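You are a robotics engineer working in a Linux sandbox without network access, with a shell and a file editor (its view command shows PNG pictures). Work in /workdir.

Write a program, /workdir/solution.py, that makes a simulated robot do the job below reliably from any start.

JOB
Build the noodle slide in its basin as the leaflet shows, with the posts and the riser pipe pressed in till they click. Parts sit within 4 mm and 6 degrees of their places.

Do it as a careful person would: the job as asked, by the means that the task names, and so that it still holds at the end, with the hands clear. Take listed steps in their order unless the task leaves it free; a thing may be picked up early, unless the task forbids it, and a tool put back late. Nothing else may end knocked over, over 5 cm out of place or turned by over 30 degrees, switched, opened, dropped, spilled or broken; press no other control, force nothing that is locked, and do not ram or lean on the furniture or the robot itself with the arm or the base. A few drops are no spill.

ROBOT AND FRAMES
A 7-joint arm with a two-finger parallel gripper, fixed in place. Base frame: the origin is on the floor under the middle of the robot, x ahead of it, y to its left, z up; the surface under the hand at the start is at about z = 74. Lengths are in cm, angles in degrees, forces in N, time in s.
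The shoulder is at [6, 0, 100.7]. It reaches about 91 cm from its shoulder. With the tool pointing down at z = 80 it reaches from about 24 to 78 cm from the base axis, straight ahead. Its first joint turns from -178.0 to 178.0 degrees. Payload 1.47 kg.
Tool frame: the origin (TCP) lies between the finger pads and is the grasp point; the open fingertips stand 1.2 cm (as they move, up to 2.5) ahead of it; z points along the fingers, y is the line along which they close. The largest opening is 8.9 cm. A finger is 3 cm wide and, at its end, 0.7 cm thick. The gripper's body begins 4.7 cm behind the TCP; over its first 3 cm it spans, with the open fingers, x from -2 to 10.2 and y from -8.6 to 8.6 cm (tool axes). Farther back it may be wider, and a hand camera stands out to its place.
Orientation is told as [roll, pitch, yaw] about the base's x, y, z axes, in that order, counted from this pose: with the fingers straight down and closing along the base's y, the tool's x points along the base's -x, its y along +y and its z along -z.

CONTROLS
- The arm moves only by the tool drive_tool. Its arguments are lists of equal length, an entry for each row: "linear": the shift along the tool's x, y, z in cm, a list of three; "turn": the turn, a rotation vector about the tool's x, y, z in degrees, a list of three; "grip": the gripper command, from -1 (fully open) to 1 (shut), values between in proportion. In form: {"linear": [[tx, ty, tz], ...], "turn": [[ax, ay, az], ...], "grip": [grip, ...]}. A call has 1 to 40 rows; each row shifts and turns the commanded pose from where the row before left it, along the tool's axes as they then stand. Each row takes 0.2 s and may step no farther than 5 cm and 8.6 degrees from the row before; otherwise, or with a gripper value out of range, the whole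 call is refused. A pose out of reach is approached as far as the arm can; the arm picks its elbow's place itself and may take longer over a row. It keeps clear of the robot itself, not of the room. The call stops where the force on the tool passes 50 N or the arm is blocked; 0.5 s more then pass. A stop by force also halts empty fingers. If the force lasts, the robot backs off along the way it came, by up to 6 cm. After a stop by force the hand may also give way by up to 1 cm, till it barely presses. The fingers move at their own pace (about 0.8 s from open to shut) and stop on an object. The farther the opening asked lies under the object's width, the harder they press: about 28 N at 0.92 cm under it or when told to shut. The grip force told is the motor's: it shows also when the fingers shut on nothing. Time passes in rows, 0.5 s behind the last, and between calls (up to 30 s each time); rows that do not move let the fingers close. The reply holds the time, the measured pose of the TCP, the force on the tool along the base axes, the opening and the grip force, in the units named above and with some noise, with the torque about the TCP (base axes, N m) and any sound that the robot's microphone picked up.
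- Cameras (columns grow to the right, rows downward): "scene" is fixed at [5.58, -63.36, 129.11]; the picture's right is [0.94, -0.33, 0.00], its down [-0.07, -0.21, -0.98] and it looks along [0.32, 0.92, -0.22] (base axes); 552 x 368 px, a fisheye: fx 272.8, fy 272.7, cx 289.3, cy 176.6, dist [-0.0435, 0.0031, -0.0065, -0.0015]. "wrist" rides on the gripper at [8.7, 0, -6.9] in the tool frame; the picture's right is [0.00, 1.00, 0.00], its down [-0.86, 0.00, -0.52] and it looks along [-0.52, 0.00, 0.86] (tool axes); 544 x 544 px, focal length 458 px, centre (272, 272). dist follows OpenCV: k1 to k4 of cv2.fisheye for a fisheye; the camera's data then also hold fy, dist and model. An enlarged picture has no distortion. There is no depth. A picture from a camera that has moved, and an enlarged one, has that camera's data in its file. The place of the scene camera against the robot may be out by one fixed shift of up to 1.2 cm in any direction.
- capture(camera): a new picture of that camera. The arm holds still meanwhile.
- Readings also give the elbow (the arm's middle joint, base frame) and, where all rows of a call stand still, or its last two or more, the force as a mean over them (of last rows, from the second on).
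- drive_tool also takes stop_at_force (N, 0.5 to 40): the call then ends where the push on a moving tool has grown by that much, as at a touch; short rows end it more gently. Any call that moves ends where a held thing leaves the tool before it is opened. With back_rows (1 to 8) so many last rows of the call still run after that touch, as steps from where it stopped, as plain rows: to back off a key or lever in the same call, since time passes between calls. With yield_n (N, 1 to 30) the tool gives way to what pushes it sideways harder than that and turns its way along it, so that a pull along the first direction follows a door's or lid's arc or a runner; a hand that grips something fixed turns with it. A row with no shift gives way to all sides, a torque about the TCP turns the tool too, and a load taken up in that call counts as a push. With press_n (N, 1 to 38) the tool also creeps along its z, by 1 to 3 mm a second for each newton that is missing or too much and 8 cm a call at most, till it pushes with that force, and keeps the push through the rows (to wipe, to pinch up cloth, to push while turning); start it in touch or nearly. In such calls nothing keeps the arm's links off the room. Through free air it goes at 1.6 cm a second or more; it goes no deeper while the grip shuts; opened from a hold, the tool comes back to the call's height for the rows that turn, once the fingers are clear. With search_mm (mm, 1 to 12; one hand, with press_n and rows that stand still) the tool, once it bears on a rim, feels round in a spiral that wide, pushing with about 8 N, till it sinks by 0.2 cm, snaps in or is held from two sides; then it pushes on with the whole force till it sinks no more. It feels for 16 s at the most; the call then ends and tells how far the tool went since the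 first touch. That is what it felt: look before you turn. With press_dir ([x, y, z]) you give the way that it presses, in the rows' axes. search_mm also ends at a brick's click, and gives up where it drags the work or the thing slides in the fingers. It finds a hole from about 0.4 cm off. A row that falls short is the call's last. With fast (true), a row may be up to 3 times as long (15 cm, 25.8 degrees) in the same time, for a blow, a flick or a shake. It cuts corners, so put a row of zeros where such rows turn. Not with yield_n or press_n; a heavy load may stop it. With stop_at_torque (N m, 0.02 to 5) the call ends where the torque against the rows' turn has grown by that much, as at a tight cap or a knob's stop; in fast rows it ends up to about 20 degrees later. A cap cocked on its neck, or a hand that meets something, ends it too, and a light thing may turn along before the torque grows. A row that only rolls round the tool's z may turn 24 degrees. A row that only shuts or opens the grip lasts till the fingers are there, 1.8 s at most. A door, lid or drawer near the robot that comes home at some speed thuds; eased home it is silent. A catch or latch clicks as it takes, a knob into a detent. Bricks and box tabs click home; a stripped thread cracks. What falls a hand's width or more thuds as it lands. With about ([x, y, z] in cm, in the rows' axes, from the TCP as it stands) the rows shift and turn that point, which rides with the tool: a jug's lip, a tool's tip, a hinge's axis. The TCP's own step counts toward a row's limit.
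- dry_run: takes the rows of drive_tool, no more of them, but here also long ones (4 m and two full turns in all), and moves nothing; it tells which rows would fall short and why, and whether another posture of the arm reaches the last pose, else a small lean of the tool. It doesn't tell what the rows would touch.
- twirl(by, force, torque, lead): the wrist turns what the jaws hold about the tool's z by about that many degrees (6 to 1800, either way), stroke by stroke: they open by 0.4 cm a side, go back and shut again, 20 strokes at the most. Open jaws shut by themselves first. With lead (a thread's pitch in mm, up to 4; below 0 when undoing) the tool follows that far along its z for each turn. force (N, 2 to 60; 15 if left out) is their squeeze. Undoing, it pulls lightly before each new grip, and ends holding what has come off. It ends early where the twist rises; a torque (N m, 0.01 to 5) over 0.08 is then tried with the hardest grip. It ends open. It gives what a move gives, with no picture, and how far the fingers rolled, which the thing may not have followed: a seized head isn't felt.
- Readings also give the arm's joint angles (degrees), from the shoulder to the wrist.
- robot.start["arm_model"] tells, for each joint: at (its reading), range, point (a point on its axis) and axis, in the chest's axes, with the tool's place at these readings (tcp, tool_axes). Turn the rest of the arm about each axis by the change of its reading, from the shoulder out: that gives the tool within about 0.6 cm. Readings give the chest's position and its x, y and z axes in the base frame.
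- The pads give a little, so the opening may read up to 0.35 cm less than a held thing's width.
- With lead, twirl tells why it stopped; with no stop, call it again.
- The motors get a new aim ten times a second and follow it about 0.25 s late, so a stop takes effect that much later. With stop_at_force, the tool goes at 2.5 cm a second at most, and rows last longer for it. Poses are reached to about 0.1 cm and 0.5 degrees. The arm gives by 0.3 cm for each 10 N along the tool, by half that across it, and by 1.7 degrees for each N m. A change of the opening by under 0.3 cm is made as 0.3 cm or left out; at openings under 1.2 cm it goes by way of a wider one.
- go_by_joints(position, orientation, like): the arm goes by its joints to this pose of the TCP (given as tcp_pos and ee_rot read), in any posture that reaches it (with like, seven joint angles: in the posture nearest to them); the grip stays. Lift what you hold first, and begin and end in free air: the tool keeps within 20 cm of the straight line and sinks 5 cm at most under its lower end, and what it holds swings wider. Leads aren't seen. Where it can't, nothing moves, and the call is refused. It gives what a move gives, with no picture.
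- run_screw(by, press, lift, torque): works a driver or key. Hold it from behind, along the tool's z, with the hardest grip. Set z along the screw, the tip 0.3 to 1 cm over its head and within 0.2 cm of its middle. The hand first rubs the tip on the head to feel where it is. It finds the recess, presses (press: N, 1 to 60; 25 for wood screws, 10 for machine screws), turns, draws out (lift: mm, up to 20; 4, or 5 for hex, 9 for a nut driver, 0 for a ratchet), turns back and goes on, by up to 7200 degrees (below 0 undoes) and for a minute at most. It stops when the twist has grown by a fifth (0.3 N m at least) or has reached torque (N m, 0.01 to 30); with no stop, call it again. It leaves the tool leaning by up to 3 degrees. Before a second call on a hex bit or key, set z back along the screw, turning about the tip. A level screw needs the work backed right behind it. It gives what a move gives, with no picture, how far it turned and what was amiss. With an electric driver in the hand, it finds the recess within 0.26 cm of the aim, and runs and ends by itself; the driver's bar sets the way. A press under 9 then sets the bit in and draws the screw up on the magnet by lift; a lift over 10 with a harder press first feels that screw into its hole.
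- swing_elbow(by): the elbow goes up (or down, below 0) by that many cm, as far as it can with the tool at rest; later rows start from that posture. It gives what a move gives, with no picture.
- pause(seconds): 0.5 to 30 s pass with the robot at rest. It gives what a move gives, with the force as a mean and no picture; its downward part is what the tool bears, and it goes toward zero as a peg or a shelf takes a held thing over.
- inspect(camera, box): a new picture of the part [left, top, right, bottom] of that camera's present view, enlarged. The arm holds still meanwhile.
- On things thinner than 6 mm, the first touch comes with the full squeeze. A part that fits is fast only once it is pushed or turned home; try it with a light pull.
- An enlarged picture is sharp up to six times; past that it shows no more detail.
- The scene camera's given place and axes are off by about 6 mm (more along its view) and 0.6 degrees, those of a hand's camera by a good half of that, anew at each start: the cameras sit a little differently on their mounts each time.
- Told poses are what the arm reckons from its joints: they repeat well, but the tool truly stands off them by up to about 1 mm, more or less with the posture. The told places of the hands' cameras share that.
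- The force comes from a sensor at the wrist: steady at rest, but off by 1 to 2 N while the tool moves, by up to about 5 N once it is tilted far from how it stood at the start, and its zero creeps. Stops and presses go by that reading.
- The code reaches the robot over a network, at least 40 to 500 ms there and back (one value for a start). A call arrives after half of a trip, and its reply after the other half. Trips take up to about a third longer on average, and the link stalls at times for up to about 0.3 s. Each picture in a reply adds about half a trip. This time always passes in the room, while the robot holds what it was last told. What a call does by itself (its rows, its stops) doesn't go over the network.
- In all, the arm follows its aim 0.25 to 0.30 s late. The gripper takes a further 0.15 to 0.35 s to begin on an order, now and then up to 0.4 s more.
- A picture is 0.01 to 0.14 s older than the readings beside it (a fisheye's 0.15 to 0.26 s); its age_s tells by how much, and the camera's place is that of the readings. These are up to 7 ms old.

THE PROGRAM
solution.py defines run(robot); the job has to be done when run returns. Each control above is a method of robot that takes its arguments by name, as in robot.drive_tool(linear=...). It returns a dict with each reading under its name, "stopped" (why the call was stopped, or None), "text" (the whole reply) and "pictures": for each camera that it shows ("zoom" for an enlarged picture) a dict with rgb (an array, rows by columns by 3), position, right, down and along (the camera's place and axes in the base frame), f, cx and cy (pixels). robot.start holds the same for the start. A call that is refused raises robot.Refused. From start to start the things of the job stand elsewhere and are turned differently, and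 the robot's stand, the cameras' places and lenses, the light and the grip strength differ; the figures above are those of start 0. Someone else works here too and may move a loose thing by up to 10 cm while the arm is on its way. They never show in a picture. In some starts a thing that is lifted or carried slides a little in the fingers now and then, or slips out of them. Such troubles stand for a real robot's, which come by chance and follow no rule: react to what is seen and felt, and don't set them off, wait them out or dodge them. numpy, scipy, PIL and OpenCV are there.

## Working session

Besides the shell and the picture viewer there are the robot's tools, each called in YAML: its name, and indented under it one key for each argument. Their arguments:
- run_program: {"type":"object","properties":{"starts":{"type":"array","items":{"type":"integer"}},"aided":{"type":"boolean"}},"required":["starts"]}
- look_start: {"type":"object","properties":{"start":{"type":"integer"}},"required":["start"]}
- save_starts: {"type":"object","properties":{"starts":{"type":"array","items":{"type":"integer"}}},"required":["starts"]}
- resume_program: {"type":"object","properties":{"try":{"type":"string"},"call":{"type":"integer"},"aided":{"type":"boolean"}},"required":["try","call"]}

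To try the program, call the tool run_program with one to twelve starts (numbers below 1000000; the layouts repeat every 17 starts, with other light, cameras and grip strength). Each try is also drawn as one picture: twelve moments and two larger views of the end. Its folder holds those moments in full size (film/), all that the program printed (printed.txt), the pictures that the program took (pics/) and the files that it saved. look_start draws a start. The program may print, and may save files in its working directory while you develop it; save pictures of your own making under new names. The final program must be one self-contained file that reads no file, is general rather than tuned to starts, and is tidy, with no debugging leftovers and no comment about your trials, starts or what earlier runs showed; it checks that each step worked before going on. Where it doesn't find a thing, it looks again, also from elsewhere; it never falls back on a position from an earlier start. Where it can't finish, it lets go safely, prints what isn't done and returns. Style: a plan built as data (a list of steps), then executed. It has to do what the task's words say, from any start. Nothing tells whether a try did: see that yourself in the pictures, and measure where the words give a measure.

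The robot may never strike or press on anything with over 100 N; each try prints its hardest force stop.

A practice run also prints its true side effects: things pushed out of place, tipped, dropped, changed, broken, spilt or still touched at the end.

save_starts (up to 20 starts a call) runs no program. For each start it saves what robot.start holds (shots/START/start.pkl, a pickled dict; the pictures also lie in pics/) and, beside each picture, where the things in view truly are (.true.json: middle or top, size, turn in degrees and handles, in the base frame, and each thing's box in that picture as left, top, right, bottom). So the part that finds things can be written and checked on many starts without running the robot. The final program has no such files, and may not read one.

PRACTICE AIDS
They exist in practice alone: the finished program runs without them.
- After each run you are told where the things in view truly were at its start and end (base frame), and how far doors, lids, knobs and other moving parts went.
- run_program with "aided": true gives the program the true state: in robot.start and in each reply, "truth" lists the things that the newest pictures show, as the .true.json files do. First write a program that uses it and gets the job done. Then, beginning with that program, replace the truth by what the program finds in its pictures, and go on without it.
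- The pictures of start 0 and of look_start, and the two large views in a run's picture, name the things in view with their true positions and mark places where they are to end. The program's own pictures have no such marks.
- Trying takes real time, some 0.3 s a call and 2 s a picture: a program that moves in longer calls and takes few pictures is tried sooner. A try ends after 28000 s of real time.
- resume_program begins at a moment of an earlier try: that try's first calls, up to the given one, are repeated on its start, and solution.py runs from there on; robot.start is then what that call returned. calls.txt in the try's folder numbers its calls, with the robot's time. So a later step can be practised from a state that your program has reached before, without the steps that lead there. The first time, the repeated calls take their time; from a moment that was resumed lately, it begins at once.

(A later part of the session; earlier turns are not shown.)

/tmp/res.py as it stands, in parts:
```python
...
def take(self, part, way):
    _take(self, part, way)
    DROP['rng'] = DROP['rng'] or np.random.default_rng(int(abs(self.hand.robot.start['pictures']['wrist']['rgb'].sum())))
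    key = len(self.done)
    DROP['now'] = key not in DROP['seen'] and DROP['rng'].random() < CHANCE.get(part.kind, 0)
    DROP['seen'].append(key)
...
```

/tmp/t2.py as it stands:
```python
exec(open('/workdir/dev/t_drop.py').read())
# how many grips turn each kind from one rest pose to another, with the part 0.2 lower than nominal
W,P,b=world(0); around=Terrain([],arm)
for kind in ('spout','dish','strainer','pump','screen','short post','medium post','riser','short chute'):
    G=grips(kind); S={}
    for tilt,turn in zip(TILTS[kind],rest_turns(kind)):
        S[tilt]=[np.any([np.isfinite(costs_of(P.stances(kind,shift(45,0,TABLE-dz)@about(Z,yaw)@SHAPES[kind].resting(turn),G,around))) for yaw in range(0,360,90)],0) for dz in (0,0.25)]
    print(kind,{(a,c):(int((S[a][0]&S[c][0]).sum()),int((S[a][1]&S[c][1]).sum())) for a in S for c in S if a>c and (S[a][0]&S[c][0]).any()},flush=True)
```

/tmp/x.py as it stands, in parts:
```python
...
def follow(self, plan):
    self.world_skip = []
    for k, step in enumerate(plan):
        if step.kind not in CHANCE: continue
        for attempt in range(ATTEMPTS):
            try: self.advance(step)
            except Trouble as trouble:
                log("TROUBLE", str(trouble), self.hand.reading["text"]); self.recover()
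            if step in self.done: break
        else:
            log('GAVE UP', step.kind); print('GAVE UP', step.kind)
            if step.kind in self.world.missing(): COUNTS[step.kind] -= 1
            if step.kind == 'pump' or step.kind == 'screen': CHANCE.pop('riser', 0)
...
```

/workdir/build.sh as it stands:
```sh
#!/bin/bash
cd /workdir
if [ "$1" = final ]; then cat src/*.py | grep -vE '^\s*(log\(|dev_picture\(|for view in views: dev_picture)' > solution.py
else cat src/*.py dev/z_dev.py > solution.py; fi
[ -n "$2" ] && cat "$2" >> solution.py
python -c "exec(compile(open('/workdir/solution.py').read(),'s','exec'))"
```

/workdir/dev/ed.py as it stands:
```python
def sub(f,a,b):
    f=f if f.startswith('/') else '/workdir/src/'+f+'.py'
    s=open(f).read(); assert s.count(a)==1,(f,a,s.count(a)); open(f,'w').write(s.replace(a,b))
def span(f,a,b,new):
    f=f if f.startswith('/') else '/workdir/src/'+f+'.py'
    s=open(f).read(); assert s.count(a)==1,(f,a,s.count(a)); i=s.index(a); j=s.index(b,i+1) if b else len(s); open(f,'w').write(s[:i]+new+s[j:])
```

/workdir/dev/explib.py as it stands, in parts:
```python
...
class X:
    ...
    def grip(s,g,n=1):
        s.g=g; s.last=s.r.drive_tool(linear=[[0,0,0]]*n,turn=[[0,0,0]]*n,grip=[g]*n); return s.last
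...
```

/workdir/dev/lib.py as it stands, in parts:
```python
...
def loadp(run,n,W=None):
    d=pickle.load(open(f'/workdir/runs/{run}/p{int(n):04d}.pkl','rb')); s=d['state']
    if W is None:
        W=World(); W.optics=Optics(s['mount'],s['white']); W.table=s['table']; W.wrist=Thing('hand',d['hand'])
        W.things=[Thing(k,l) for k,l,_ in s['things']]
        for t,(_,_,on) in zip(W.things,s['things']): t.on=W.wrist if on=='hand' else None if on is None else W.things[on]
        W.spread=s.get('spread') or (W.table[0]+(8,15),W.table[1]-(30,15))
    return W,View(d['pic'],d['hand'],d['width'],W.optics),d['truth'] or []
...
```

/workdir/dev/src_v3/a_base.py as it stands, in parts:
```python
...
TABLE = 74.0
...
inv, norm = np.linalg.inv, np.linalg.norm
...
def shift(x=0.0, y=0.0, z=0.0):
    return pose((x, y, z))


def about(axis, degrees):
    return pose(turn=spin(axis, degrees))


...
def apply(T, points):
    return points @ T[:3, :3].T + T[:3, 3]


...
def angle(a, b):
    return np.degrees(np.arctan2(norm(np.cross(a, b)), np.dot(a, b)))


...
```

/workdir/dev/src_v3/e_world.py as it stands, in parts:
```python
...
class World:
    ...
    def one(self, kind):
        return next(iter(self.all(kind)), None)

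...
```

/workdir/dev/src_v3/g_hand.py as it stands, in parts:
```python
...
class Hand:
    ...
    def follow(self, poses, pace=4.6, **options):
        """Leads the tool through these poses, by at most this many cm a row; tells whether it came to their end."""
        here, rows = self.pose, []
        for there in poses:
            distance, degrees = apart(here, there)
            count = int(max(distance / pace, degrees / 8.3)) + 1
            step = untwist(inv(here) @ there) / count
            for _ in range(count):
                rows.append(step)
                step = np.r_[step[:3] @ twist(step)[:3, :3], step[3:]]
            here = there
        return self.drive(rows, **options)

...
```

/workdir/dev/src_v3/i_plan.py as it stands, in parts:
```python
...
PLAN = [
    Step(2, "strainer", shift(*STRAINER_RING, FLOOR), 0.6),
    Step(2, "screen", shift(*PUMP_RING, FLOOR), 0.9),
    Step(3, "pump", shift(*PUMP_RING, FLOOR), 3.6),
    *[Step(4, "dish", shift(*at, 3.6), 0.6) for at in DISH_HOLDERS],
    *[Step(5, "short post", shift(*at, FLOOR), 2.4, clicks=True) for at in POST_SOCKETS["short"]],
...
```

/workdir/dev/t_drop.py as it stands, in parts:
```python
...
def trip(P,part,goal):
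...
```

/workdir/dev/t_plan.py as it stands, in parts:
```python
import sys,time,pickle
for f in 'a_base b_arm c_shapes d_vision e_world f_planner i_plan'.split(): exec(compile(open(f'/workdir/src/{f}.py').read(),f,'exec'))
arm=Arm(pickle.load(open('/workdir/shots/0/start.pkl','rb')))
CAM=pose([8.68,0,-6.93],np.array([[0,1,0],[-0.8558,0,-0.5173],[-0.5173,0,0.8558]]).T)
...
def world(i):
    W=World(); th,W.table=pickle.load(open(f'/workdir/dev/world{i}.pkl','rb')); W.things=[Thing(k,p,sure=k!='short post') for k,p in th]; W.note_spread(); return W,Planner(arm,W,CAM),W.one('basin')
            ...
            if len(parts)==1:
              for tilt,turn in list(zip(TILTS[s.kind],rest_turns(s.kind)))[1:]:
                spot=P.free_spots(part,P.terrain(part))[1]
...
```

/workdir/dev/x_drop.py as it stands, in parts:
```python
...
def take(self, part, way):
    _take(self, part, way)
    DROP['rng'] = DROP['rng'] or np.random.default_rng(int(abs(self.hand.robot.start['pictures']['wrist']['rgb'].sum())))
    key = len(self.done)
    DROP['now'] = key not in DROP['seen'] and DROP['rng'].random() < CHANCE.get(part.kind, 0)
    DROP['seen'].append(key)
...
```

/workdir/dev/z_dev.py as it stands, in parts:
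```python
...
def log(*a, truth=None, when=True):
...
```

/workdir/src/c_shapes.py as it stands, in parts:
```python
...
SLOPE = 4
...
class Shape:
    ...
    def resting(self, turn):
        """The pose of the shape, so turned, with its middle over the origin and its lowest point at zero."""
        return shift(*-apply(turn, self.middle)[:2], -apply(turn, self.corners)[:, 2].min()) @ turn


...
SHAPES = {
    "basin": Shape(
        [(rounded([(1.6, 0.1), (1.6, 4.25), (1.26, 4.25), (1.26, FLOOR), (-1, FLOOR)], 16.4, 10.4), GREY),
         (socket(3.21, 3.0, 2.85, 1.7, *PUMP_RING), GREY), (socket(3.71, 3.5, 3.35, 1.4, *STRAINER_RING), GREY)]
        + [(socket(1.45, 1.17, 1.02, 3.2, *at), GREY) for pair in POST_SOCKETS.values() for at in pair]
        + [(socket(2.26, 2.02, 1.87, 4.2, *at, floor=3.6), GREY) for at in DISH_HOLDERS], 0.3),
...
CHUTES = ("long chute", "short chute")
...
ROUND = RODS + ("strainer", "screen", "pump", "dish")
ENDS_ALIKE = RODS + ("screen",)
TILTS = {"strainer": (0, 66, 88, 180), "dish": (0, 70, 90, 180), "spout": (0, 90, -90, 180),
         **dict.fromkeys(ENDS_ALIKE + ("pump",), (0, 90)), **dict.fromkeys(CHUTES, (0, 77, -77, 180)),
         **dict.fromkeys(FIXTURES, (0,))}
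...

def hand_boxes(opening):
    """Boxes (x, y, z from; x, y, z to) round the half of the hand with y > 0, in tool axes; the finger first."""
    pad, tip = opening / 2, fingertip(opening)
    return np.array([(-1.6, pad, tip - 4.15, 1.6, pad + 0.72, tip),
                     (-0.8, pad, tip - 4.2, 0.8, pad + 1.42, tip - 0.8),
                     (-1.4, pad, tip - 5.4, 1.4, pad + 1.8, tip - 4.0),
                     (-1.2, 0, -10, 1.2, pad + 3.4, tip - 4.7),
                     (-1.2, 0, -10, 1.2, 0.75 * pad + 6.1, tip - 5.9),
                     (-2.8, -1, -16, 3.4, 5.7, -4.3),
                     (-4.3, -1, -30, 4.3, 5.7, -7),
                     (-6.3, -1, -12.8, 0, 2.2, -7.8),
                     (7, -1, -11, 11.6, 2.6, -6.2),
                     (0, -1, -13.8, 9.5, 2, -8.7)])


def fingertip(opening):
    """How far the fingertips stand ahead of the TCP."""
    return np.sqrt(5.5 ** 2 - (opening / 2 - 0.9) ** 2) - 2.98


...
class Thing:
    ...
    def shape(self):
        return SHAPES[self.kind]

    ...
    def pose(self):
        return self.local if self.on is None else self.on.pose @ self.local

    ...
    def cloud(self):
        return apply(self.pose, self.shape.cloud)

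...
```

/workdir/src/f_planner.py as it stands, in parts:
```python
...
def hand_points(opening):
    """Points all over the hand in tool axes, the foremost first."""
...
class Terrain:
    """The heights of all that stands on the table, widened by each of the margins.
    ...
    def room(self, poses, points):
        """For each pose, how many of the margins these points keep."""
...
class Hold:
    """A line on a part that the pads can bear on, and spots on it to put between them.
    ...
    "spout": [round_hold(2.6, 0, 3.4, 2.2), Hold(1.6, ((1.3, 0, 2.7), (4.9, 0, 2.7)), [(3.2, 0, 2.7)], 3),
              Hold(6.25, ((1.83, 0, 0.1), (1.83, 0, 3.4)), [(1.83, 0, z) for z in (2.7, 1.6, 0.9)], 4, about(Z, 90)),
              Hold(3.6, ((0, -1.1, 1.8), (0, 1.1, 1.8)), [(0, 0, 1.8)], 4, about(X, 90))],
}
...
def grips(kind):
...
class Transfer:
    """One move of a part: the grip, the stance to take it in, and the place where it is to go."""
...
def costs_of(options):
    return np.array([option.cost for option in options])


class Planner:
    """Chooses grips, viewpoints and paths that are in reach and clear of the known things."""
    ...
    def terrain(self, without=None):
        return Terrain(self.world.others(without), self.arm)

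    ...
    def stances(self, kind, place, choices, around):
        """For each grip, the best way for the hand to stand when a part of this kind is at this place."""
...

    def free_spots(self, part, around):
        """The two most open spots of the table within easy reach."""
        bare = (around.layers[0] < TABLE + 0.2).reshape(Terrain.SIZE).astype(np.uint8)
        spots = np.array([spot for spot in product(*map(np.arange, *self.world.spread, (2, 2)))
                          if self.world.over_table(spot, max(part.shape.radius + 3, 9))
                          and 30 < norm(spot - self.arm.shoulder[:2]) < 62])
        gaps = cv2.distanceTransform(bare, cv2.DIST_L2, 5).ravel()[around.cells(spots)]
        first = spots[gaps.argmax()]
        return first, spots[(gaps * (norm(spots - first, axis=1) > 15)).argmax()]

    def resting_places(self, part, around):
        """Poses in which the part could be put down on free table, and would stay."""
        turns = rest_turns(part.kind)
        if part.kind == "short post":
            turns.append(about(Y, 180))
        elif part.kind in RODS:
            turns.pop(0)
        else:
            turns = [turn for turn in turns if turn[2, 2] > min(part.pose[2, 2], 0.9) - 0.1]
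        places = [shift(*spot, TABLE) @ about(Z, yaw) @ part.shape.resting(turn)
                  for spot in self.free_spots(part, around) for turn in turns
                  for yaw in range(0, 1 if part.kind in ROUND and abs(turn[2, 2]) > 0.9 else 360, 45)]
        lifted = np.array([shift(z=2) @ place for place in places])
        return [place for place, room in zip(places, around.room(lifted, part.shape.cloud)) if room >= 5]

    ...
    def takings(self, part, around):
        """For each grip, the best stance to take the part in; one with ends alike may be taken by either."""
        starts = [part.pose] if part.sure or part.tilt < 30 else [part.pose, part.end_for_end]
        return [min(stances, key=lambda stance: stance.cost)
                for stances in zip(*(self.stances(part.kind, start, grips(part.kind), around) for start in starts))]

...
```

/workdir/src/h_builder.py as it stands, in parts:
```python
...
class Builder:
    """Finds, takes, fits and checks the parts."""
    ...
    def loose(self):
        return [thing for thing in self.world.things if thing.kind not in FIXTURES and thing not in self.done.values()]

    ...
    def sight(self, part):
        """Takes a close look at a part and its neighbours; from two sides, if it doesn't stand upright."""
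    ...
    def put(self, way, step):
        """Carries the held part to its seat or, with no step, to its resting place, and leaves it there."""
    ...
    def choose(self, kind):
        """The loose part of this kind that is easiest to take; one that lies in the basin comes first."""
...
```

```bash
cd /workdir && grep -E "STEP|TROUBLE" runs/027_start1/log.txt | cut -c1-100; awk -F'[# ]' '$2>=20 && $2<=66' runs/027_start1/log.txt | cut -c1-170
```

```text
#7 1004s STEP spout 29.09 6.25 30 stage 90
#39 1066s STEP spout 23.91 3.60 7 stage 90
#66 1117s STEP spout 23.91 3.60 7 stage 90
#92 1165s STEP spout 23.91 3.60 6 stage 90
#118 1213s STEP spout 23.91 3.60 6 stage 90
#144 1262s STEP spout 23.91 3.60 6 stage 90
#170 1311s STEP spout 23.91 3.60 6 stage 90
#196 1358s STEP spout 23.91 3.60 6 stage 90
#222 1405s STEP spout 23.91 3.60 6 stage 90
#248 1452s STEP spout 23.91 3.60 6 stage 90
#274 1499s STEP spout 23.91 3.60 6 stage 90
#299 1545s STEP spout 23.91 3.60 6 stage 90
#325 1592s STEP spout 23.91 3.60 6 stage 90
#351 1639s STEP spout 23.91 3.60 6 stage 90
#21 1036s held (-0.09 -0.04 0.2 0.41 0.06 0.28) [s1.0 c0.99 e0.66 k0.93] TRUE-EST (-0.13 -0.04 0.08) tilt 90 dyaw -0.2
#23 1042s held (0.01 0 -0.03 -0.04 0.17 0.01) [s1.0 c1.00 e0.69 k0.97] TRUE-EST (-0.15 -0.01 0.05) tilt 90 dyaw -0.2
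#27 1048s laid (0.03 0 0.03) F: [-0.1, -1.5, -0.6] | w: 6.16 | stopped in row 9: touch
#39 1066s update spout (-0.08 -0.08 -0.24) [s1.0 c0.96 e0.79 k0.98] TRUE-EST (-0.07 0.03 0.04) tilt 90 dyaw 0.1
#39 1066s STEP spout 23.91 3.60 7 stage 90
#43 1081s update spout (0.04 -0.04 0) [s1.0 c0.98 e0.72 k0.98] TRUE-EST (-0.11 0.07 -0.02) tilt 90 dyaw -0.0
#47 1088s gripped spout 3.60 F: [0.1, -0.9, -0.5] | mean force: [0.09, -0.67, -0.4] | w: 3.59
#51 1093s held (-0.1 -0.03 0.12 -0.08 -0.81 -0.19) [s1.0 c0.99 e0.71 k0.98] TRUE-EST (-0.05 0.05 0.16) tilt 90 dyaw -0.1
#53 1099s held (-0.08 -0.01 0.02 -0.51 -0.08 -0.08) [s1.0 c0.96 e0.71 k0.92] TRUE-EST (-0.07 0.02 0.1) tilt 91 dyaw -0.8
#57 1105s laid (-0.01 -0.03 -0.13) F: [0.3, -0.4, 0.1] | w: 3.59 | stopped in row 10: touch
#66 1117s update spout (0 -0.07 -0.26) [s1.0 c0.97 e0.78 k0.98] TRUE-EST (-0.05 0.02 0.06) tilt 90 dyaw 0.2
#66 1117s STEP spout 23.91 3.60 7 stage 90
```

```bash
cd /workdir && PYTHONPATH=dev python - <<'EOF'
from ed import *
span('c_shapes','TILTS = {','def hand_boxes','''TILTS = {"strainer": (0, 66, 88, 180), "dish": (0, 70, 90, 180), **dict.fromkeys(ENDS_ALIKE + ("pump",), (0, 90))}
ROLLS_AND_DIPS = {"spout": ((0, 0), (90, 8), (-90, 8), (180, 3)),
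                  **dict.fromkeys(CHUTES, ((0, 0), (77, 0), (-77, 0), (180, SLOPE)))}


def rest_turns(kind):
    """The ways a thing can lie on the table, the upright one first."""
    if kind in ROUND:
        return [about(Y, tilt) for tilt in TILTS[kind]]
    return [about(Y, dip) @ about(X, roll) for roll, dip in ROLLS_AND_DIPS.get(kind, [(0, 0)])]


''')
sub('f_planner','''              Hold(6.25, ((1.83, 0, 0.1), (1.83, 0, 3.4)), [(1.83, 0, z) for z in (2.7, 1.6, 0.9)], 4, about(Z, 90)),
''','''              *(Hold(6.25, ((1.83, 0, 0.1), (1.83, 0, 3.4)), [(1.83, 0.04 * skew, z) for z in (2.7, 1.6, 0.9)],
                     4 + 0.1 * abs(skew), about(Z, 90 + skew)) for skew in (0, -8, 8)),
''')
EOF
sed -i 's/for tilt,turn in zip(TILTS\[kind\],rest_turns(kind)):/for tilt,turn in enumerate(rest_turns(kind)):/; s/for kind in (.spout.,.*):$/for kind in ("spout",):/' /tmp/t2.py; python /tmp/t2.py; sed -i 's/list(zip(TILTS\[s.kind\],rest_turns(s.kind)))/list(enumerate(rest_turns(s.kind)))/' dev/t_plan.py
python - <<'EOF'
exec(open('/workdir/dev/lib.py').read())
W,v,T=loadp('027_start1',43); p=W.one('spout'); print(p.pose.round(2),p.cloud[:,2].min())
for t in rest_turns('spout'): print(SHAPES['spout'].resting(t).round(2)[2])
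EOF
```

```text
spout {(1, 0): (2, 1), (2, 0): (2, 1), (3, 1): (1, 1), (3, 2): (1, 1)}
[[-7.000e-01 -9.000e-02  7.100e-01  2.907e+01]
 [ 7.000e-01  8.000e-02  7.100e-01 -4.109e+01]
 [-1.200e-01  9.900e-01  1.000e-02  7.532e+01]
 [ 0.000e+00  0.000e+00  0.000e+00  1.000e+00]] 74.0
[0. 0. 1. 0.]
[-0.14  0.99  0.    1.45]
[-0.14 -0.99  0.    1.45]
[-0.05  0.   -1.    3.65]
```

```bash
cd /workdir && sed -i 's/(90, 8), (-90, 8)/(90, 6), (-90, 6)/' src/c_shapes.py && sed -i 's/for skew in (0, -8, 8)/for skew in (0, -6, 6)/' src/f_planner.py && cat > /tmp/t3.py <<'EOF'
exec(open('/workdir/dev/t_drop.py').read())
W,P,b=world(0); around=Terrain([],arm); kind='spout'; G=[g for g in grips(kind) if g.width==6.25]
R=[SHAPES[kind].resting(t) for t in rest_turns(kind)]
S=[np.min([costs_of(P.stances(kind,shift(45,0,TABLE)@about(Z,yaw)@r,G,around)) for yaw in range(0,360,90)],0) for r in R]
for k,g in enumerate(G):
    z=g.tool[:3,2]; roll=np.degrees(np.arctan2(-z[1],-z[2]))
    if 25<roll<65 and g.tool[0,1]>0:
        low=[apply(r@g.tool,hand_points(6.25+0.8))[:,2].min() for r in R]
        tip=g.tool[:3,3]+z*fingertip(6.25)
        if low[1]>-0.3 and low[0]>-0.3: print(round(roll),'tip',tip.round(2),'skew',round(g.tool[1,1],2),'cost',round(g.cost,1),[round(s[k],1) for s in S],np.round(low[:2],2))
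EOF
python /tmp/t3.py | sed 's/np.float64//g'
```

```text
30 tip [1.83 0.55 1.75] skew -0.0 cost 7.5 [(0.6), (inf), (inf), (inf)] [ 1.12 -0.08]
30 tip [1.83 0.55 0.65] skew -0.0 cost 7.0 [(inf), (inf), (inf), (inf)] [ 0.02 -0.08]
30 tip [1.77 0.78 1.75] skew 0.1 cost 8.4 [(0.6), (3.4), (inf), (inf)] [1.12 0.6 ]
45 tip [ 1.89 -0.32  2.13] skew 0.1 cost 6.8 [(inf), (inf), (inf), (inf)] [-0.23 -0.22]
30 tip [1.77 0.78 0.65] skew 0.1 cost 8.4 [(inf), (3.4), (inf), (inf)] [0.02 0.6 ]
```

```bash
cd /workdir && sed -i 's/if low\[1\]>-0.3 and low\[0\]>-0.3:/if tip[2]>1.7 and roll>40 and low[1]>-1.5:/; s/ and g.tool\[0,1\]>0:/:/' /tmp/t3.py; python /tmp/t3.py | sed 's/np.float64//g'
```

```text
45 tip [ 1.83 -0.57  2.13] skew -0.0 cost 6.0 [(inf), (inf), (inf), (inf)] [-0.23 -0.89]
45 tip [ 1.83 -1.06  2.98] skew -0.0 cost 7.3 [(1.3), (inf), (inf), (inf)] [ 0.61 -1.38]
60 tip [ 1.83 -0.69  2.3 ] skew -0.0 cost 5.6 [(inf), (inf), (inf), (inf)] [-3.62 -0.66]
60 tip [ 1.83 -1.3   1.95] skew -0.0 cost 5.2 [(inf), (inf), (inf), (inf)] [-3.97 -1.26]
60 tip [ 1.83 -0.95  3.25] skew -0.0 cost 7.5 [(inf), (inf), (inf), (inf)] [-2.67 -0.91]
60 tip [ 1.83 -0.69  2.3 ] skew 0.0 cost 5.6 [(3.4), (inf), (inf), (inf)] [ 1.01 -0.66]
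60 tip [ 1.83 -1.3   1.95] skew 0.0 cost 5.2 [(3.4), (inf), (inf), (inf)] [ 0.66 -1.26]
60 tip [ 1.83 -0.95  3.25] skew 0.0 cost 7.5 [(3.4), (inf), (inf), (inf)] [ 1.96 -0.91]
45 tip [ 1.83 -1.06  1.88] skew -0.0 cost 6.4 [(inf), (inf), (inf), (inf)] [-0.49 -1.38]
60 tip [ 1.83 -0.95  2.15] skew -0.0 cost 6.5 [(inf), (inf), (inf), (inf)] [-3.77 -0.91]
60 tip [ 1.83 -0.95  2.15] skew 0.0 cost 6.5 [(3.4), (inf), (inf), (inf)] [ 0.86 -0.91]
60 tip [ 1.76 -0.93  2.3 ] skew -0.1 cost 6.2 [(inf), (inf), (inf), (inf)] [-3.62 -1.31]
60 tip [ 1.76 -0.93  2.3 ] skew 0.1 cost 6.2 [(3.3), (inf), (inf), (inf)] [ 1.01 -1.31]
45 tip [ 1.89 -0.32  2.13] skew 0.1 cost 6.8 [(inf), (inf), (inf), (inf)] [-0.23 -0.22]
45 tip [ 1.94 -0.81  2.98] skew 0.1 cost 8.2 [(1.3), (inf), (inf), (inf)] [ 0.61 -0.71]
60 tip [ 1.9  -0.45  2.3 ] skew 0.1 cost 6.5 [(inf), (inf), (inf), (inf)] [-3.62  0.02]
60 tip [ 1.97 -1.05  1.95] skew 0.1 cost 5.8 [(inf), (inf), (inf), (inf)] [-3.97 -0.59]
60 tip [ 1.93 -0.71  3.25] skew 0.1 cost 8.0 [(inf), (inf), (inf), (inf)] [-2.67 -0.24]
60 tip [ 1.9  -0.45  2.3 ] skew -0.1 cost 6.5 [(3.3), (inf), (inf), (inf)] [1.01 0.02]
60 tip [ 1.97 -1.05  1.95] skew -0.1 cost 5.8 [(3.4), (inf), (inf), (inf)] [ 0.66 -0.59]
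60 tip [ 1.93 -0.71  3.25] skew -0.1 cost 8.0 [(3.3), (inf), (inf), (inf)] [ 1.96 -0.24]
45 tip [ 1.94 -0.81  1.88] skew 0.1 cost 7.1 [(inf), (inf), (inf), (inf)] [-0.49 -0.71]
60 tip [ 1.93 -0.71  2.15] skew 0.1 cost 7.1 [(inf), (inf), (inf), (inf)] [-3.77 -0.24]
60 tip [ 1.93 -0.71  2.15] skew -0.1 cost 7.1 [(3.3), (inf), (inf), (inf)] [ 0.86 -0.24]
```

```bash
cd /workdir && sed -i 's/if tip\[2\]>1.7 and roll>40 and low\[1\]>-1.5:/if 40<roll<50 and tip[1]>0 and tip[2]>1:/' /tmp/t3.py; python /tmp/t3.py | sed 's/np.float64//g'; python - <<'EOF'
exec(open('/workdir/dev/lib.py').read())
print(fingertip(6.25),fingertip(7.05),fingertip(2),fingertip(2.8), fingertip(8.8))
EOF
```

```text
45 tip [1.83 0.28 1.64] skew -0.0 cost 7.3 [(inf), (inf), (inf), (inf)] [-0.73 -0.05]
45 tip [1.83 0.28 1.64] skew 0.0 cost 7.3 [(2.3), (inf), (inf), (inf)] [ 0.65 -1.24]
45 tip [1.86 0.04 1.64] skew -0.1 cost 7.6 [(inf), (inf), (inf), (inf)] [-0.73 -0.71]
45 tip [1.86 0.04 1.64] skew 0.1 cost 7.6 [(2.2), (inf), (inf), (inf)] [ 0.65 -1.72]
45 tip [1.8  0.52 1.64] skew 0.1 cost 8.6 [(inf), (2.3), (inf), (inf)] [-0.73  0.63]
45 tip [1.8  0.52 1.64] skew -0.1 cost 8.6 [(2.2), (inf), (inf), (inf)] [ 0.65 -0.74]
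2.049848407258413 1.8531537322953011 2.519090833947008 2.497225575051661 1.2626406871192848
```

```bash
cd /workdir && sed -i 's/for attempt in range(ATTEMPTS)/for attempt in range(6)/' /tmp/x.py; python /tmp/t2.py; dev/resume.sh 026_start1 536 /tmp/x.py
```

```text
spout {(1, 0): (2, 1), (2, 0): (2, 1), (3, 1): (1, 1), (3, 2): (1, 1)}
```

resume_program:
  try: "026_start1"
  call: 536
  aided: true

```text
start 1: the program ran to its end; ended at 1183 s after 89 calls; force stops 0; side effects: none; picture: runs/028_start1/film.png
truly, at the start (base frame, cm): noodle basin middle [41.7, 5.0, 76.1], turned -90.0 degrees; long chute middle [65.2, 28.8, 76.7], turned 1.0 degrees; short chute middle [30.4, 49.8, 76.5], turned 150.0 degrees; long chute middle [46.6, 38.0, 76.7], turned -172.0 degrees; relish dish middle [29.7, 31.7, 75.6], turned 68.0 degrees; relish dish middle [48.6, 29.8, 75.6], turned 166.0 degrees; relish dish middle [23.0, 6.0, 75.6], turned -141.0 degrees; pump screen middle [28.1, -38.4, 75.8], turned -121.0 degrees; water pump middle [25.0, -27.1, 77.6], turned -9.0 degrees; pump spout middle [57.7, 55.4, 75.8], turned -51.0 degrees; noodle strainer middle [38.6, -25.8, 76.2], turned -90.0 degrees; short post middle [31.2, -17.1, 75.0], turned 54.0 degrees; short post middle [26.6, -10.0, 75.0], turned -38.0 degrees; medium post middle [54.9, -35.8, 80.0], turned -65.0 degrees; medium post middle [54.3, -22.3, 80.0], turned -65.0 degrees; tall post middle [56.4, -26.8, 82.3], turned -65.0 degrees
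truly, at the end (base frame, cm): noodle basin middle [41.7, 5.0, 76.1], turned -90.0 degrees; long chute middle [65.2, 28.8, 76.7], turned 1.0 degrees; short chute middle [30.4, 49.8, 76.5], turned 150.0 degrees; long chute middle [46.6, 38.0, 76.7], turned -172.0 degrees; relish dish middle [41.7, -1.3, 79.2], turned -9.0 degrees; relish dish middle [41.7, 3.9, 79.2], turned -86.0 degrees; relish dish middle [41.7, 9.0, 79.2], turned -137.0 degrees; pump screen middle [48.6, 18.5, 76.6], turned -30.0 degrees; water pump middle [48.6, 18.5, 78.4], turned 124.0 degrees; pump spout middle [48.6, 16.6, 97.0], turned -90.0 degrees; noodle strainer middle [35.5, 16.3, 77.0], turned 37.0 degrees; short post middle [31.2, -17.1, 75.0], turned 54.0 degrees; short post middle [26.6, -10.0, 75.0], turned -38.0 degrees; medium post middle [54.9, -35.8, 80.0], turned -65.0 degrees; medium post middle [54.3, -22.3, 80.0], turned -65.0 degrees; tall post middle [56.4, -26.8, 82.3], turned -65.0 degrees
Not done: step 5 (short post), step 5 (short post), step 6 (medium post), step 6 (medium post), step 7 (tall post), step 7 (tall post), step 8 (long chute), step 9 (short chute), step 10 (long chute)
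VERIFY 0.28 cm 4.0 deg long chute MISSING short chute MISSING long chute MISSING spout (-0.1 -0.07 -0.25) 4deg
```

```bash
cd /workdir && cut -c1-170 runs/028_start1/log.txt
```

```text
#7 1004s update spout (0.18 0.07 -0.13) [s1.0 c0.97 e0.81 k0.99] TRUE-EST (-0.03 0.08 0.13) tilt 177 dyaw 0.1
#7 1004s STEP spout 38.53 6.25 30 stage 90
#11 1025s update spout (0.01 -0.03 0) [s1.0 c0.91 e0.52 k0.92] TRUE-EST (-0.04 0.11 0.03) tilt 177 dyaw -1.4
#14 1032s gripped spout 6.25 F: [0.2, 0.2, 0.0] | mean force: [0.14, 0.18, -0.05] | w: 6.12
#21 1042s held (-0.1 -0.08 0.23 0.62 -0.01 0.4) [s1.0 c0.98 e0.67 k0.94] TRUE-EST (-0.15 -0.04 0.1) tilt 90 dyaw -0.3
#23 1047s held (0.05 0.03 -0.06 -0.18 0.12 -0.02) [s1.0 c0.99 e0.67 k0.96] TRUE-EST (-0.09 -0.08 0.05) tilt 90 dyaw 0.3
#27 1053s laid (0.04 0.01 0.01) F: [-0.4, -1.4, -0.8] | w: 6.12 | stopped in row 9: touch
#39 1071s update spout (0.01 -0.08 -0.14) [s1.0 c0.98 e0.76 k0.98] TRUE-EST (-0.16 0.03 0.13) tilt 90 dyaw 0.1
#39 1071s STEP spout 20.30 6.25 30 stage 0
#42 1088s update spout (-0.05 0.07 0) [s1.0 c0.94 e0.52 k0.89] TRUE-EST (-0.11 -0.04 -0.01) tilt 90 dyaw -1.8
#45 1094s gripped spout 6.25 F: [0.5, 0.1, 0.1] | mean force: [0.42, -0.08, 0.22] | w: 6.36
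#51 1102s held (-0.09 -0.01 0.22 0.59 -0.57 0.75) [s1.0 c0.94 e0.66 k0.78] TRUE-EST (-0.09 -0.07 0) tilt 1 dyaw 1.1
#53 1107s held (0.01 0.01 -0.04 0.06 0.09 0.01) [s1.0 c0.94 e0.64 k0.71] TRUE-EST (-0.1 -0.06 -0.01) tilt 0 dyaw 1.0
#57 1114s laid (-0.03 -0.08 0.03) F: [-0.1, -0.9, -0.2] | w: 6.36 | stopped in row 9: touch
#66 1126s update spout (-0.01 -0.19 0) [s1.0 c0.94 e0.76 k0.93] TRUE-EST (-0.14 0.04 0) tilt 0 dyaw 0.9
#66 1126s STEP spout 1.74 2.60 0 goal
#70 1133s update spout (0 0 0) [s1.0 c0.96 e0.65 k0.82] TRUE-EST (-0.13 0.04 0) tilt 0 dyaw 1.6
#74 1141s gripped spout 2.60 F: [0.4, -0.2, -0.3] | mean force: [0.36, -0.24, -0.2] | w: 2.61
#79 1149s basin (0.03 0.01 0.03) [s0.4 c0.98 e0.79 k0.97] TRUE-EST (-0.08 0.02 0.02) tilt 0 dyaw -0.1
#79 1149s support (-0.12 0.18 0) [s1.0 c0.81 e0.86 k0.25] TRUE-EST (-0.03 -0.07 -0.05) tilt 0
#79 1149s held (-0.12 0.08 0.11 -0.06 -0.02 -1) [s0.9 c0.91 e0.65 k0.85] TRUE-EST (-0.04 -0.02 0.13) tilt 0 dyaw -0.0
#81 1152s basin (0.02 -0.01 -0.04) [s0.4 c0.99 e0.80 k0.94] TRUE-EST (-0.07 0.04 0.02) tilt 0 dyaw -0.1
#81 1152s support (-0.13 -0.05 0) [s0.9 c0.89 e0.83 k0.26] TRUE-EST (-0.04 0.16 -0.05) tilt 0
#81 1152s held (-0.01 0.01 0 -0.02 0.03 -0.01) [s0.9 c0.91 e0.69 k0.90] TRUE-EST (0 -0.03 0.07) tilt 0 dyaw -0.0
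#85 1160s lowered (0.1 0.02 1.32) F: [0.4, -0.3, -0.5] | w: 2.61 | stopped in row 13: touch
#86 1178s searched (0.07 0.05 -0.16) F: [0.0, 0.4, 7.2] | mean force: [0.1, -0.26, 7.02] | w: 2.61 | the tool went since the first touch: [-0.09, -0.05, -0.01]
#89 1182s check spout (-0.12 -0.09 -0.14 -0.32 3.59 0.21) [s1.0 c0.91 e0.39 k0.85] [s1.0 c0.98 e0.69 k1.00] TRUE-EST (-0.15 -0.04 -0.15) tilt 4 dyaw -0.1
#89 1182s VERIFY worst 0.28 cm 4.0 deg long chute MISSING short chute MISSING long chute MISSING spout (-0.1 -0.07 -0.25) 4deg
#89 1182s END 277 cpu 32 MB 167
```

```bash
cd /workdir && PYTHONPATH=dev python - <<'EOF'
from ed import *
sub('c_shapes','((0, 0), (77, 0), (-77, 0), (180, SLOPE))','((0, 0), (77, -0.9), (-77, -0.9), (180, SLOPE))')
sub('f_planner','''    def free_spots(self, part, around):
        """The two most open spots of the table within easy reach."""''','''    def free_spots(self, part, around, count=2):
        """The most open spots of the table within easy reach."""''')
sub('f_planner','''        first = spots[gaps.argmax()]
        return first, spots[(gaps * (norm(spots - first, axis=1) > 15)).argmax()]
''','''        for _ in range(count):
            yield (best := spots[gaps.argmax()])
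            gaps *= norm(spots - best, axis=1) > 15
''')
sub('f_planner','''                  for spot in self.free_spots(part, around) for turn in turns
''','''                  for spot in self.free_spots(part, around, 4 if part.tilt > 100 else 2) for turn in turns
''')
EOF
python --version; cat > /tmp/t1.py <<'EOF'
import glob
exec(open('/workdir/dev/t_drop.py').read()); 
_l=open('/workdir/dev/lib.py').read(); exec(_l[_l.index('def log'):])
W,v,T=loadp('025_start16',413); P=Planner(arm,W,CAM); part=W.one('short chute'); b=W.one('basin')
goal=b.pose@[s for s in PLAN if s.kind=='short chute'][0].place
print(list(P.free_spots(part,P.terrain(part),5)))
print(' > '.join(trip(P,part,goal)))
EOF
python /tmp/t1.py
```

```text
Python 3.13.15
[array([42.86848158, 32.00347325]), array([58.86848158, 32.00347325]), array([36.86848158, 52.00347325]), array([ 40.86848158, -35.99652675]), array([ 64.86848158, -17.99652675])]
FAIL [64. 57. 76.] take 1 blockers ['long chute']
```

```bash
cd /workdir && cat > dev/x_flip.py <<'EOF'

# ---- stress test: one chute is laid belly-up first
_advance = Builder.advance
FLIP = dict(done=False)
def flip(self, part):
    P = self.planner; G = grips(part.kind); own = costs_of(G); turns = rest_turns(part.kind)
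    for _ in range(5):
        self.sight(part)
        if part.tilt > 150: return log('FLIPPED', part.middle)
        around = P.terrain(part); taken = P.takings(part, around); spots = list(P.free_spots(part, around))
        mk = lambda ts: [shift(*s, TABLE) @ about(Z, y) @ part.shape.resting(t) for s in spots for t in ts for y in range(0, 360, 45)]
        ok = lambda ps: [p for p in ps if around.room((shift(z=2) @ p)[None], part.shape.cloud)[0] >= 5]
        ups, sides = ok(mk(turns[3:])), ok(mk(turns[1:3]))
        U = np.array([costs_of(P.stances(part.kind, p, G, around)) for p in ups]); S = np.array([costs_of(P.stances(part.kind, p, G, around)) for p in sides])
        nxt = (S + U.min(0)).min(1, keepdims=True)
        costs = costs_of(taken) + own + np.r_[U, S + 10 + nxt]
        if not np.isfinite(costs.min()): costs = costs_of(taken) + own + np.r_[U, S]
        k, g = np.unravel_index(costs.argmin(), costs.shape); way = Transfer(costs.min(), G[g], taken[g], (ups + sides)[k])
        log('FLIPSTEP', way.cost, way.grip.width, angle(way.place[:3, 2], Z))
        self.take(part, way); self.put(way, None)
def advance(self, step):
    which = int(self.hand.robot.start['pictures']['wrist']['rgb'].sum()) % 3 + 8
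    if step.number == which and not FLIP['done'] and not self.world.lost:
        FLIP['done'] = True
        flip(self, self.choose(step.kind))
        if step.number == 8:
            Builder.choose = lambda self, kind, _c=Builder.choose: next((t for t in self.loose() if t.kind == kind and t.tilt > 30), None) or _c(self, kind)
    _advance(self, step)
Builder.advance = advance
EOF
./build.sh dev dev/x_flip.py
```

```text
(no output)
```

run_program:
  starts: [0,4,5,10,13,15]
  aided: true

```text
start 0: the program ran to its end; ended at 1756 s after 924 calls; force stops 0; side effects: none; picture: runs/029_start0/film.png
truly, at the start (base frame, cm): noodle basin middle [47.8, -0.1, 76.1], turned -171.0 degrees; long chute middle [34.0, 54.3, 76.7], turned -98.0 degrees; short chute middle [69.4, 38.0, 76.5], turned 26.0 degrees; long chute middle [60.2, 52.2, 76.7], turned 1.0 degrees; relish dish middle [33.9, 36.3, 75.6], turned 174.0 degrees; relish dish middle [59.3, 24.9, 75.6], turned 68.0 degrees; relish dish middle [41.6, 32.2, 75.6], turned 61.0 degrees; pump screen middle [34.5, -40.8, 75.8], turned 75.0 degrees; water pump middle [47.1, -32.5, 77.6], turned 145.0 degrees; pump spout middle [39.9, 21.0, 75.8], turned -73.0 degrees; noodle strainer middle [42.8, -22.4, 76.2], turned -85.0 degrees; short post middle [33.9, -24.9, 75.0], turned -165.0 degrees; short post middle [33.3, -32.5, 75.0], turned -41.0 degrees; medium post middle [60.7, -35.5, 80.0], turned -77.0 degrees; medium post middle [63.1, -22.2, 80.0], turned -77.0 degrees; tall post middle [64.2, -27.1, 82.3], turned -77.0 degrees
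truly, at the end (base frame, cm): noodle basin middle [47.8, -0.1, 76.1], turned -171.0 degrees; long chute middle [43.4, 6.3, 81.8], turned 9.0 degrees; short chute middle [36.4, -4.1, 86.7], turned 99.0 degrees; long chute middle [49.2, -7.0, 91.3], turned -171.0 degrees; relish dish middle [41.5, -1.1, 79.2], turned 113.0 degrees; relish dish middle [51.7, 0.4, 79.2], turned 71.0 degrees; relish dish middle [46.6, -0.3, 79.2], turned 73.0 degrees; pump screen middle [62.3, -5.0, 76.6], turned 145.0 degrees; water pump middle [62.4, -5.0, 78.4], turned -179.0 degrees; pump spout middle [58.5, 0.1, 76.3], turned -31.0 degrees; noodle strainer middle [58.0, 7.6, 77.0], turned -167.0 degrees; medium post middle [37.0, -7.4, 80.1], turned -34.0 degrees; medium post middle [35.9, -0.6, 80.1], turned 131.0 degrees; tall post middle [54.6, -6.2, 82.3], turned 52.0 degrees; tall post middle [43.7, -7.8, 82.3], turned -56.0 degrees; riser pipe middle [62.4, -5.0, 88.7], turned 0.0 degrees
Trying again: it slipped out of the fingers.
Trying again: the short post does not click.
Trying again: it slipped out of the fingers.
Trying again: it slipped out of the fingers.
Trying again: the long chute does not go into its seat.
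Trying again: there is no way to take the spout.
Trying again: there is no way to take the spout.
Trying again: there is no way to take the spout.
Trying again: there is no way to take the spout.
Trying again: there is no way to take the spout.
Trying again: there is no way to take the spout.
Stopping: too many attempts.
Not done: step 11 (spout)
VERIFY 0.26 cm 4.0 deg spout (0.08 -0.01 -0.25) 4deg

start 4: the program ran to its end; ended at 1298 s after 700 calls; force stops 0; side effects: none; picture: runs/029_start4/film.png
truly, at the start (base frame, cm): noodle basin middle [50.3, 25.2, 76.1], turned -78.0 degrees; long chute middle [52.4, 49.8, 76.7], turned -178.0 degrees; short chute middle [59.3, 70.0, 76.5], turned 87.0 degrees; long chute middle [50.1, 57.7, 76.7], turned -179.0 degrees; relish dish middle [28.0, 41.0, 75.6], turned -13.0 degrees; relish dish middle [34.3, 66.4, 75.6], turned 131.0 degrees; relish dish middle [33.5, 58.3, 75.6], turned 22.0 degrees; pump screen middle [33.0, -20.9, 75.8], turned -171.0 degrees; water pump middle [29.4, 4.1, 77.6], turned -114.0 degrees; pump spout middle [48.7, 70.2, 75.8], turned -106.0 degrees; noodle strainer middle [41.4, -1.3, 76.2], turned -86.0 degrees; short post middle [63.4, -5.2, 75.0], turned 146.0 degrees; short post middle [30.1, -7.8, 75.0], turned 119.0 degrees; medium post middle [51.6, -16.7, 80.0], turned -88.0 degrees; medium post middle [56.3, -4.0, 80.0], turned -88.0 degrees; tall post middle [56.5, -9.0, 82.3], turned -88.0 degrees
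truly, at the end (base frame, cm): noodle basin middle [50.0, 24.8, 76.1], turned -78.0 degrees; long chute middle [56.7, 26.6, 91.3], turned -78.0 degrees; short chute middle [54.5, 13.7, 86.7], turned -168.0 degrees; long chute middle [43.8, 20.0, 81.8], turned 102.0 degrees; relish dish middle [49.3, 28.7, 79.2], turned -54.0 degrees; relish dish middle [51.3, 18.7, 79.2], turned -98.0 degrees; relish dish middle [50.3, 23.7, 79.2], turned 71.0 degrees; pump screen middle [54.0, 39.6, 76.6], turned -155.0 degrees; water pump middle [54.0, 39.6, 78.4], turned -83.0 degrees; pump spout middle [54.3, 37.8, 97.0], turned -80.0 degrees; noodle strainer middle [41.6, 34.4, 77.0], turned 20.0 degrees; medium post middle [57.9, 14.4, 80.1], turned -99.0 degrees; medium post middle [51.2, 13.0, 80.1], turned -165.0 degrees; tall post middle [57.9, 21.2, 82.3], turned -24.0 degrees; tall post middle [55.6, 32.0, 82.3], turned -43.0 degrees; riser pipe middle [54.0, 39.6, 88.7], turned 35.0 degrees
Trying again: it slipped out of the fingers.
Trying again: the short chute has turned too far in the fingers.
Trying again: it slipped out of the fingers.
The noodle slide is built.
VERIFY 0.31 cm 3.0 deg spout (-0.12 0.13 -0.25) 3deg

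start 5: the program ran to its end; ended at 1767 s after 792 calls; force stops 0; side effects: none; picture: runs/029_start5/film.png
truly, at the start (base frame, cm): noodle basin middle [51.0, 4.8, 76.1], turned -94.0 degrees; long chute middle [44.0, 29.8, 76.7], turned -8.0 degrees; short chute middle [53.7, 45.5, 76.5], turned 180.0 degrees; long chute middle [49.1, 38.1, 76.7], turned 178.0 degrees; relish dish middle [32.4, 41.1, 75.6], turned -133.0 degrees; relish dish middle [27.9, 31.5, 75.6], turned 119.0 degrees; relish dish middle [53.6, 56.6, 75.6], turned 31.0 degrees; pump screen middle [38.8, -33.4, 75.8], turned 146.0 degrees; water pump middle [64.8, -46.8, 77.6], turned -152.0 degrees; pump spout middle [40.3, 53.6, 75.8], turned -164.0 degrees; noodle strainer middle [36.8, -22.8, 76.2], turned -5.0 degrees; short post middle [72.3, -36.4, 75.0], turned -150.0 degrees; short post middle [47.5, -43.3, 75.0], turned -39.0 degrees; medium post middle [54.4, -31.3, 80.0], turned -101.0 degrees; medium post middle [61.9, -20.0, 80.0], turned -101.0 degrees; tall post middle [60.9, -24.9, 82.3], turned -101.0 degrees
truly, at the end (base frame, cm): noodle basin middle [50.8, 4.8, 76.1], turned -94.0 degrees; long chute middle [57.9, 4.6, 91.3], turned -94.0 degrees; short chute middle [52.1, -7.2, 86.7], turned 175.0 degrees; long chute middle [43.6, 1.9, 81.8], turned 86.0 degrees; relish dish middle [51.2, 8.8, 79.2], turned -149.0 degrees; relish dish middle [50.8, 3.6, 79.2], turned -174.0 degrees; relish dish middle [50.3, -1.6, 79.2], turned 21.0 degrees; pump screen middle [58.8, 17.7, 76.6], turned 143.0 degrees; water pump middle [58.7, 17.6, 78.4], turned -112.0 degrees; pump spout middle [58.6, 15.7, 97.0], turned -93.0 degrees; noodle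 strainer middle [45.6, 16.5, 77.0], turned 121.0 degrees; medium post middle [55.4, -7.4, 80.1], turned -112.0 degrees; medium post middle [48.6, -6.9, 80.1], turned 174.0 degrees; tall post middle [57.4, -1.0, 82.3], turned -15.0 degrees; tall post middle [58.3, 10.0, 82.3], turned -54.0 degrees; riser pipe middle [58.7, 17.6, 88.7], turned 0.0 degrees
Trying again: the short post does not click.
Trying again: the short post does not click.
The noodle slide is built.
VERIFY 0.36 cm 4.0 deg spout (0 -0.25 -0.25) 4deg

start 10: the program ran to its end; ended at 1602 s after 858 calls; force stops 0; side effects: none; picture: runs/029_start10/film.png
truly, at the start (base frame, cm): noodle basin middle [47.2, 12.4, 76.1], turned 20.0 degrees; long chute middle [50.7, 34.5, 76.7], turned 180.0 degrees; short chute middle [61.2, 59.7, 76.5], turned 108.0 degrees; long chute middle [51.6, 41.5, 76.7], turned -175.0 degrees; relish dish middle [48.6, 51.5, 75.6], turned 111.0 degrees; relish dish middle [33.4, 42.2, 75.6], turned -116.0 degrees; relish dish middle [38.7, 53.1, 75.6], turned 91.0 degrees; pump screen middle [31.3, -30.2, 75.8], turned -20.0 degrees; water pump middle [44.6, -26.4, 77.6], turned 92.0 degrees; pump spout middle [40.3, 62.4, 75.8], turned -94.0 degrees; noodle strainer middle [34.8, -15.2, 76.2], turned 117.0 degrees; short post middle [51.3, -9.7, 75.0], turned 21.0 degrees; short post middle [63.9, -21.0, 75.0], turned 144.0 degrees; medium post middle [56.0, -15.9, 80.0], turned -90.0 degrees; tall post middle [56.0, -20.9, 82.3], turned -90.0 degrees; tall post middle [56.0, -25.9, 82.3], turned -90.0 degrees
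truly, at the end (base frame, cm): noodle basin middle [46.8, 12.1, 76.1], turned 19.0 degrees; long chute middle [52.2, 6.6, 81.8], turned -161.0 degrees; short chute middle [57.3, 18.0, 86.7], turned -71.0 degrees; long chute middle [44.2, 18.5, 91.3], turned 19.0 degrees; relish dish middle [43.1, 10.8, 79.2], turned 26.0 degrees; relish dish middle [52.8, 14.3, 79.2], turned -109.0 degrees; relish dish middle [47.9, 12.6, 79.2], turned 33.0 degrees; pump screen middle [31.8, 14.3, 76.6], turned 55.0 degrees; water pump middle [31.9, 14.3, 78.4], turned 177.0 degrees; pump spout middle [33.6, 15.0, 97.0], turned 20.0 degrees; noodle strainer middle [38.4, 2.7, 77.0], turned 155.0 degrees; medium post middle [56.1, 21.2, 80.1], turned -40.0 degrees; medium post middle [58.4, 14.8, 80.1], turned 171.0 degrees; tall post middle [49.4, 20.4, 82.3], turned -52.0 degrees; tall post middle [39.0, 16.8, 82.3], turned 13.0 degrees; riser pipe middle [31.9, 14.3, 88.7], turned 38.0 degrees
Trying again: the short post does not click.
Trying again: the short post does not click.
Trying again: the short chute is not where it was.
Trying again: the short chute is not where it was.
Trying again: the short chute is not where it was.
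Trying again: the short chute is not seen in the fingers.
The noodle slide is built.
VERIFY 0.29 cm 3.0 deg spout (0.11 0.08 -0.25) 3deg

start 13: the program ran to its end; ended at 1785 s after 944 calls; force stops 0; side effects: none; picture: runs/029_start13/film.png
truly, at the start (base frame, cm): noodle basin middle [44.4, 15.9, 76.1], turned -91.0 degrees; long chute middle [49.1, 39.8, 76.7], turned 176.0 degrees; short chute middle [44.5, 66.0, 76.5], turned 175.0 degrees; long chute middle [45.3, 48.8, 76.7], turned -178.0 degrees; relish dish middle [38.8, 56.8, 75.6], turned 115.0 degrees; relish dish middle [25.0, 23.6, 75.6], turned -111.0 degrees; relish dish middle [27.9, 45.1, 75.6], turned 1.0 degrees; pump screen middle [59.2, -35.5, 75.8], turned 62.0 degrees; water pump middle [30.9, -25.3, 77.6], turned 62.0 degrees; pump spout middle [30.0, 61.9, 75.8], turned -101.0 degrees; noodle strainer middle [31.0, -15.7, 76.2], turned -4.0 degrees; short post middle [59.8, -5.4, 75.4], turned 73.0 degrees; short post middle [28.0, -4.2, 75.0], turned -15.0 degrees; medium post middle [48.0, -19.4, 80.0], turned -108.0 degrees; medium post middle [56.9, -9.2, 80.0], turned -108.0 degrees; tall post middle [55.3, -13.9, 82.3], turned -108.0 degrees
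truly, at the end (base frame, cm): noodle basin middle [44.3, 15.4, 76.1], turned -90.0 degrees; long chute middle [37.3, 12.1, 81.8], turned 89.0 degrees; short chute middle [46.4, 3.6, 86.7], turned 179.0 degrees; long chute middle [51.4, 15.7, 91.3], turned -90.0 degrees; relish dish middle [44.2, 9.0, 79.2], turned 124.0 degrees; relish dish middle [44.4, 19.5, 79.2], turned 179.0 degrees; relish dish middle [44.4, 14.3, 79.2], turned 33.0 degrees; pump screen middle [51.4, 28.9, 76.6], turned 142.0 degrees; water pump middle [51.4, 29.0, 78.4], turned 141.0 degrees; pump spout middle [51.4, 27.1, 97.0], turned -91.0 degrees; noodle strainer middle [38.3, 26.7, 77.0], turned 138.0 degrees; medium post middle [49.8, 3.6, 80.1], turned -99.0 degrees; medium post middle [43.0, 3.6, 80.1], turned -159.0 degrees; tall post middle [51.3, 10.2, 82.3], turned -49.0 degrees; tall post middle [51.4, 21.2, 82.3], turned -55.0 degrees; riser pipe middle [51.4, 29.0, 88.7], turned 19.0 degrees
Trying again: the dish is not where it was.
Trying again: the short post does not click.
Trying again: it slipped out of the fingers.
Trying again: it slipped out of the fingers.
Trying again: it slipped out of the fingers.
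The noodle slide is built.
VERIFY 0.27 cm 4.0 deg spout (0.1 0.03 -0.25) 4deg

start 15: the program ran to its end; ended at 1611 s after 853 calls; force stops 1, the hardest at 50 N; side effects: none; picture: runs/029_start15/film.png
truly, at the start (base frame, cm): noodle basin middle [51.1, 20.3, 76.1], turned -94.0 degrees; long chute middle [55.7, 44.8, 76.7], turned 171.0 degrees; short chute middle [51.3, 72.3, 76.5], turned -133.0 degrees; long chute middle [50.7, 52.5, 76.7], turned 180.0 degrees; relish dish middle [33.7, 67.5, 75.6], turned -118.0 degrees; relish dish middle [34.4, 46.9, 75.6], turned 3.0 degrees; relish dish middle [31.1, 31.2, 75.6], turned -96.0 degrees; pump screen middle [35.1, -19.3, 75.8], turned 5.0 degrees; water pump middle [39.6, -28.5, 77.6], turned 123.0 degrees; pump spout middle [33.6, 55.4, 75.8], turned -59.0 degrees; noodle strainer middle [40.5, -5.6, 76.2], turned -91.0 degrees; short post middle [31.3, 21.3, 75.0], turned -52.0 degrees; short post middle [64.4, -11.3, 75.0], turned 146.0 degrees; medium post middle [50.7, -18.7, 80.0], turned -99.0 degrees; medium post middle [57.7, -7.1, 80.0], turned -99.0 degrees; tall post middle [57.0, -12.1, 82.3], turned -99.0 degrees
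truly, at the end (base frame, cm): noodle basin middle [51.0, 20.4, 76.1], turned -94.0 degrees; long chute middle [58.1, 20.1, 91.3], turned -94.0 degrees; short chute middle [52.3, 8.5, 86.7], turned 176.0 degrees; long chute middle [43.8, 17.6, 81.8], turned 86.0 degrees; relish dish middle [50.6, 14.0, 79.2], turned -114.0 degrees; relish dish middle [51.3, 24.3, 79.2], turned -89.0 degrees; relish dish middle [50.9, 19.2, 79.2], turned -62.0 degrees; pump screen middle [58.9, 33.4, 76.6], turned 117.0 degrees; water pump middle [58.9, 33.4, 78.4], turned -154.0 degrees; pump spout middle [58.8, 31.5, 97.0], turned -94.0 degrees; noodle strainer middle [45.6, 32.1, 77.0], turned -12.0 degrees; medium post middle [55.7, 8.2, 80.1], turned -106.0 degrees; medium post middle [48.9, 8.7, 80.1], turned -161.0 degrees; tall post middle [57.7, 14.7, 82.3], turned -29.0 degrees; tall post middle [58.4, 25.7, 82.3], turned -56.0 degrees; riser pipe middle [58.9, 33.4, 88.7], turned 27.0 degrees
Trying again: the short post does not click.
Trying again: the short post does not click.
The noodle slide is built.
VERIFY 0.26 cm 4.0 deg spout (0 -0.05 -0.25) 4deg
```

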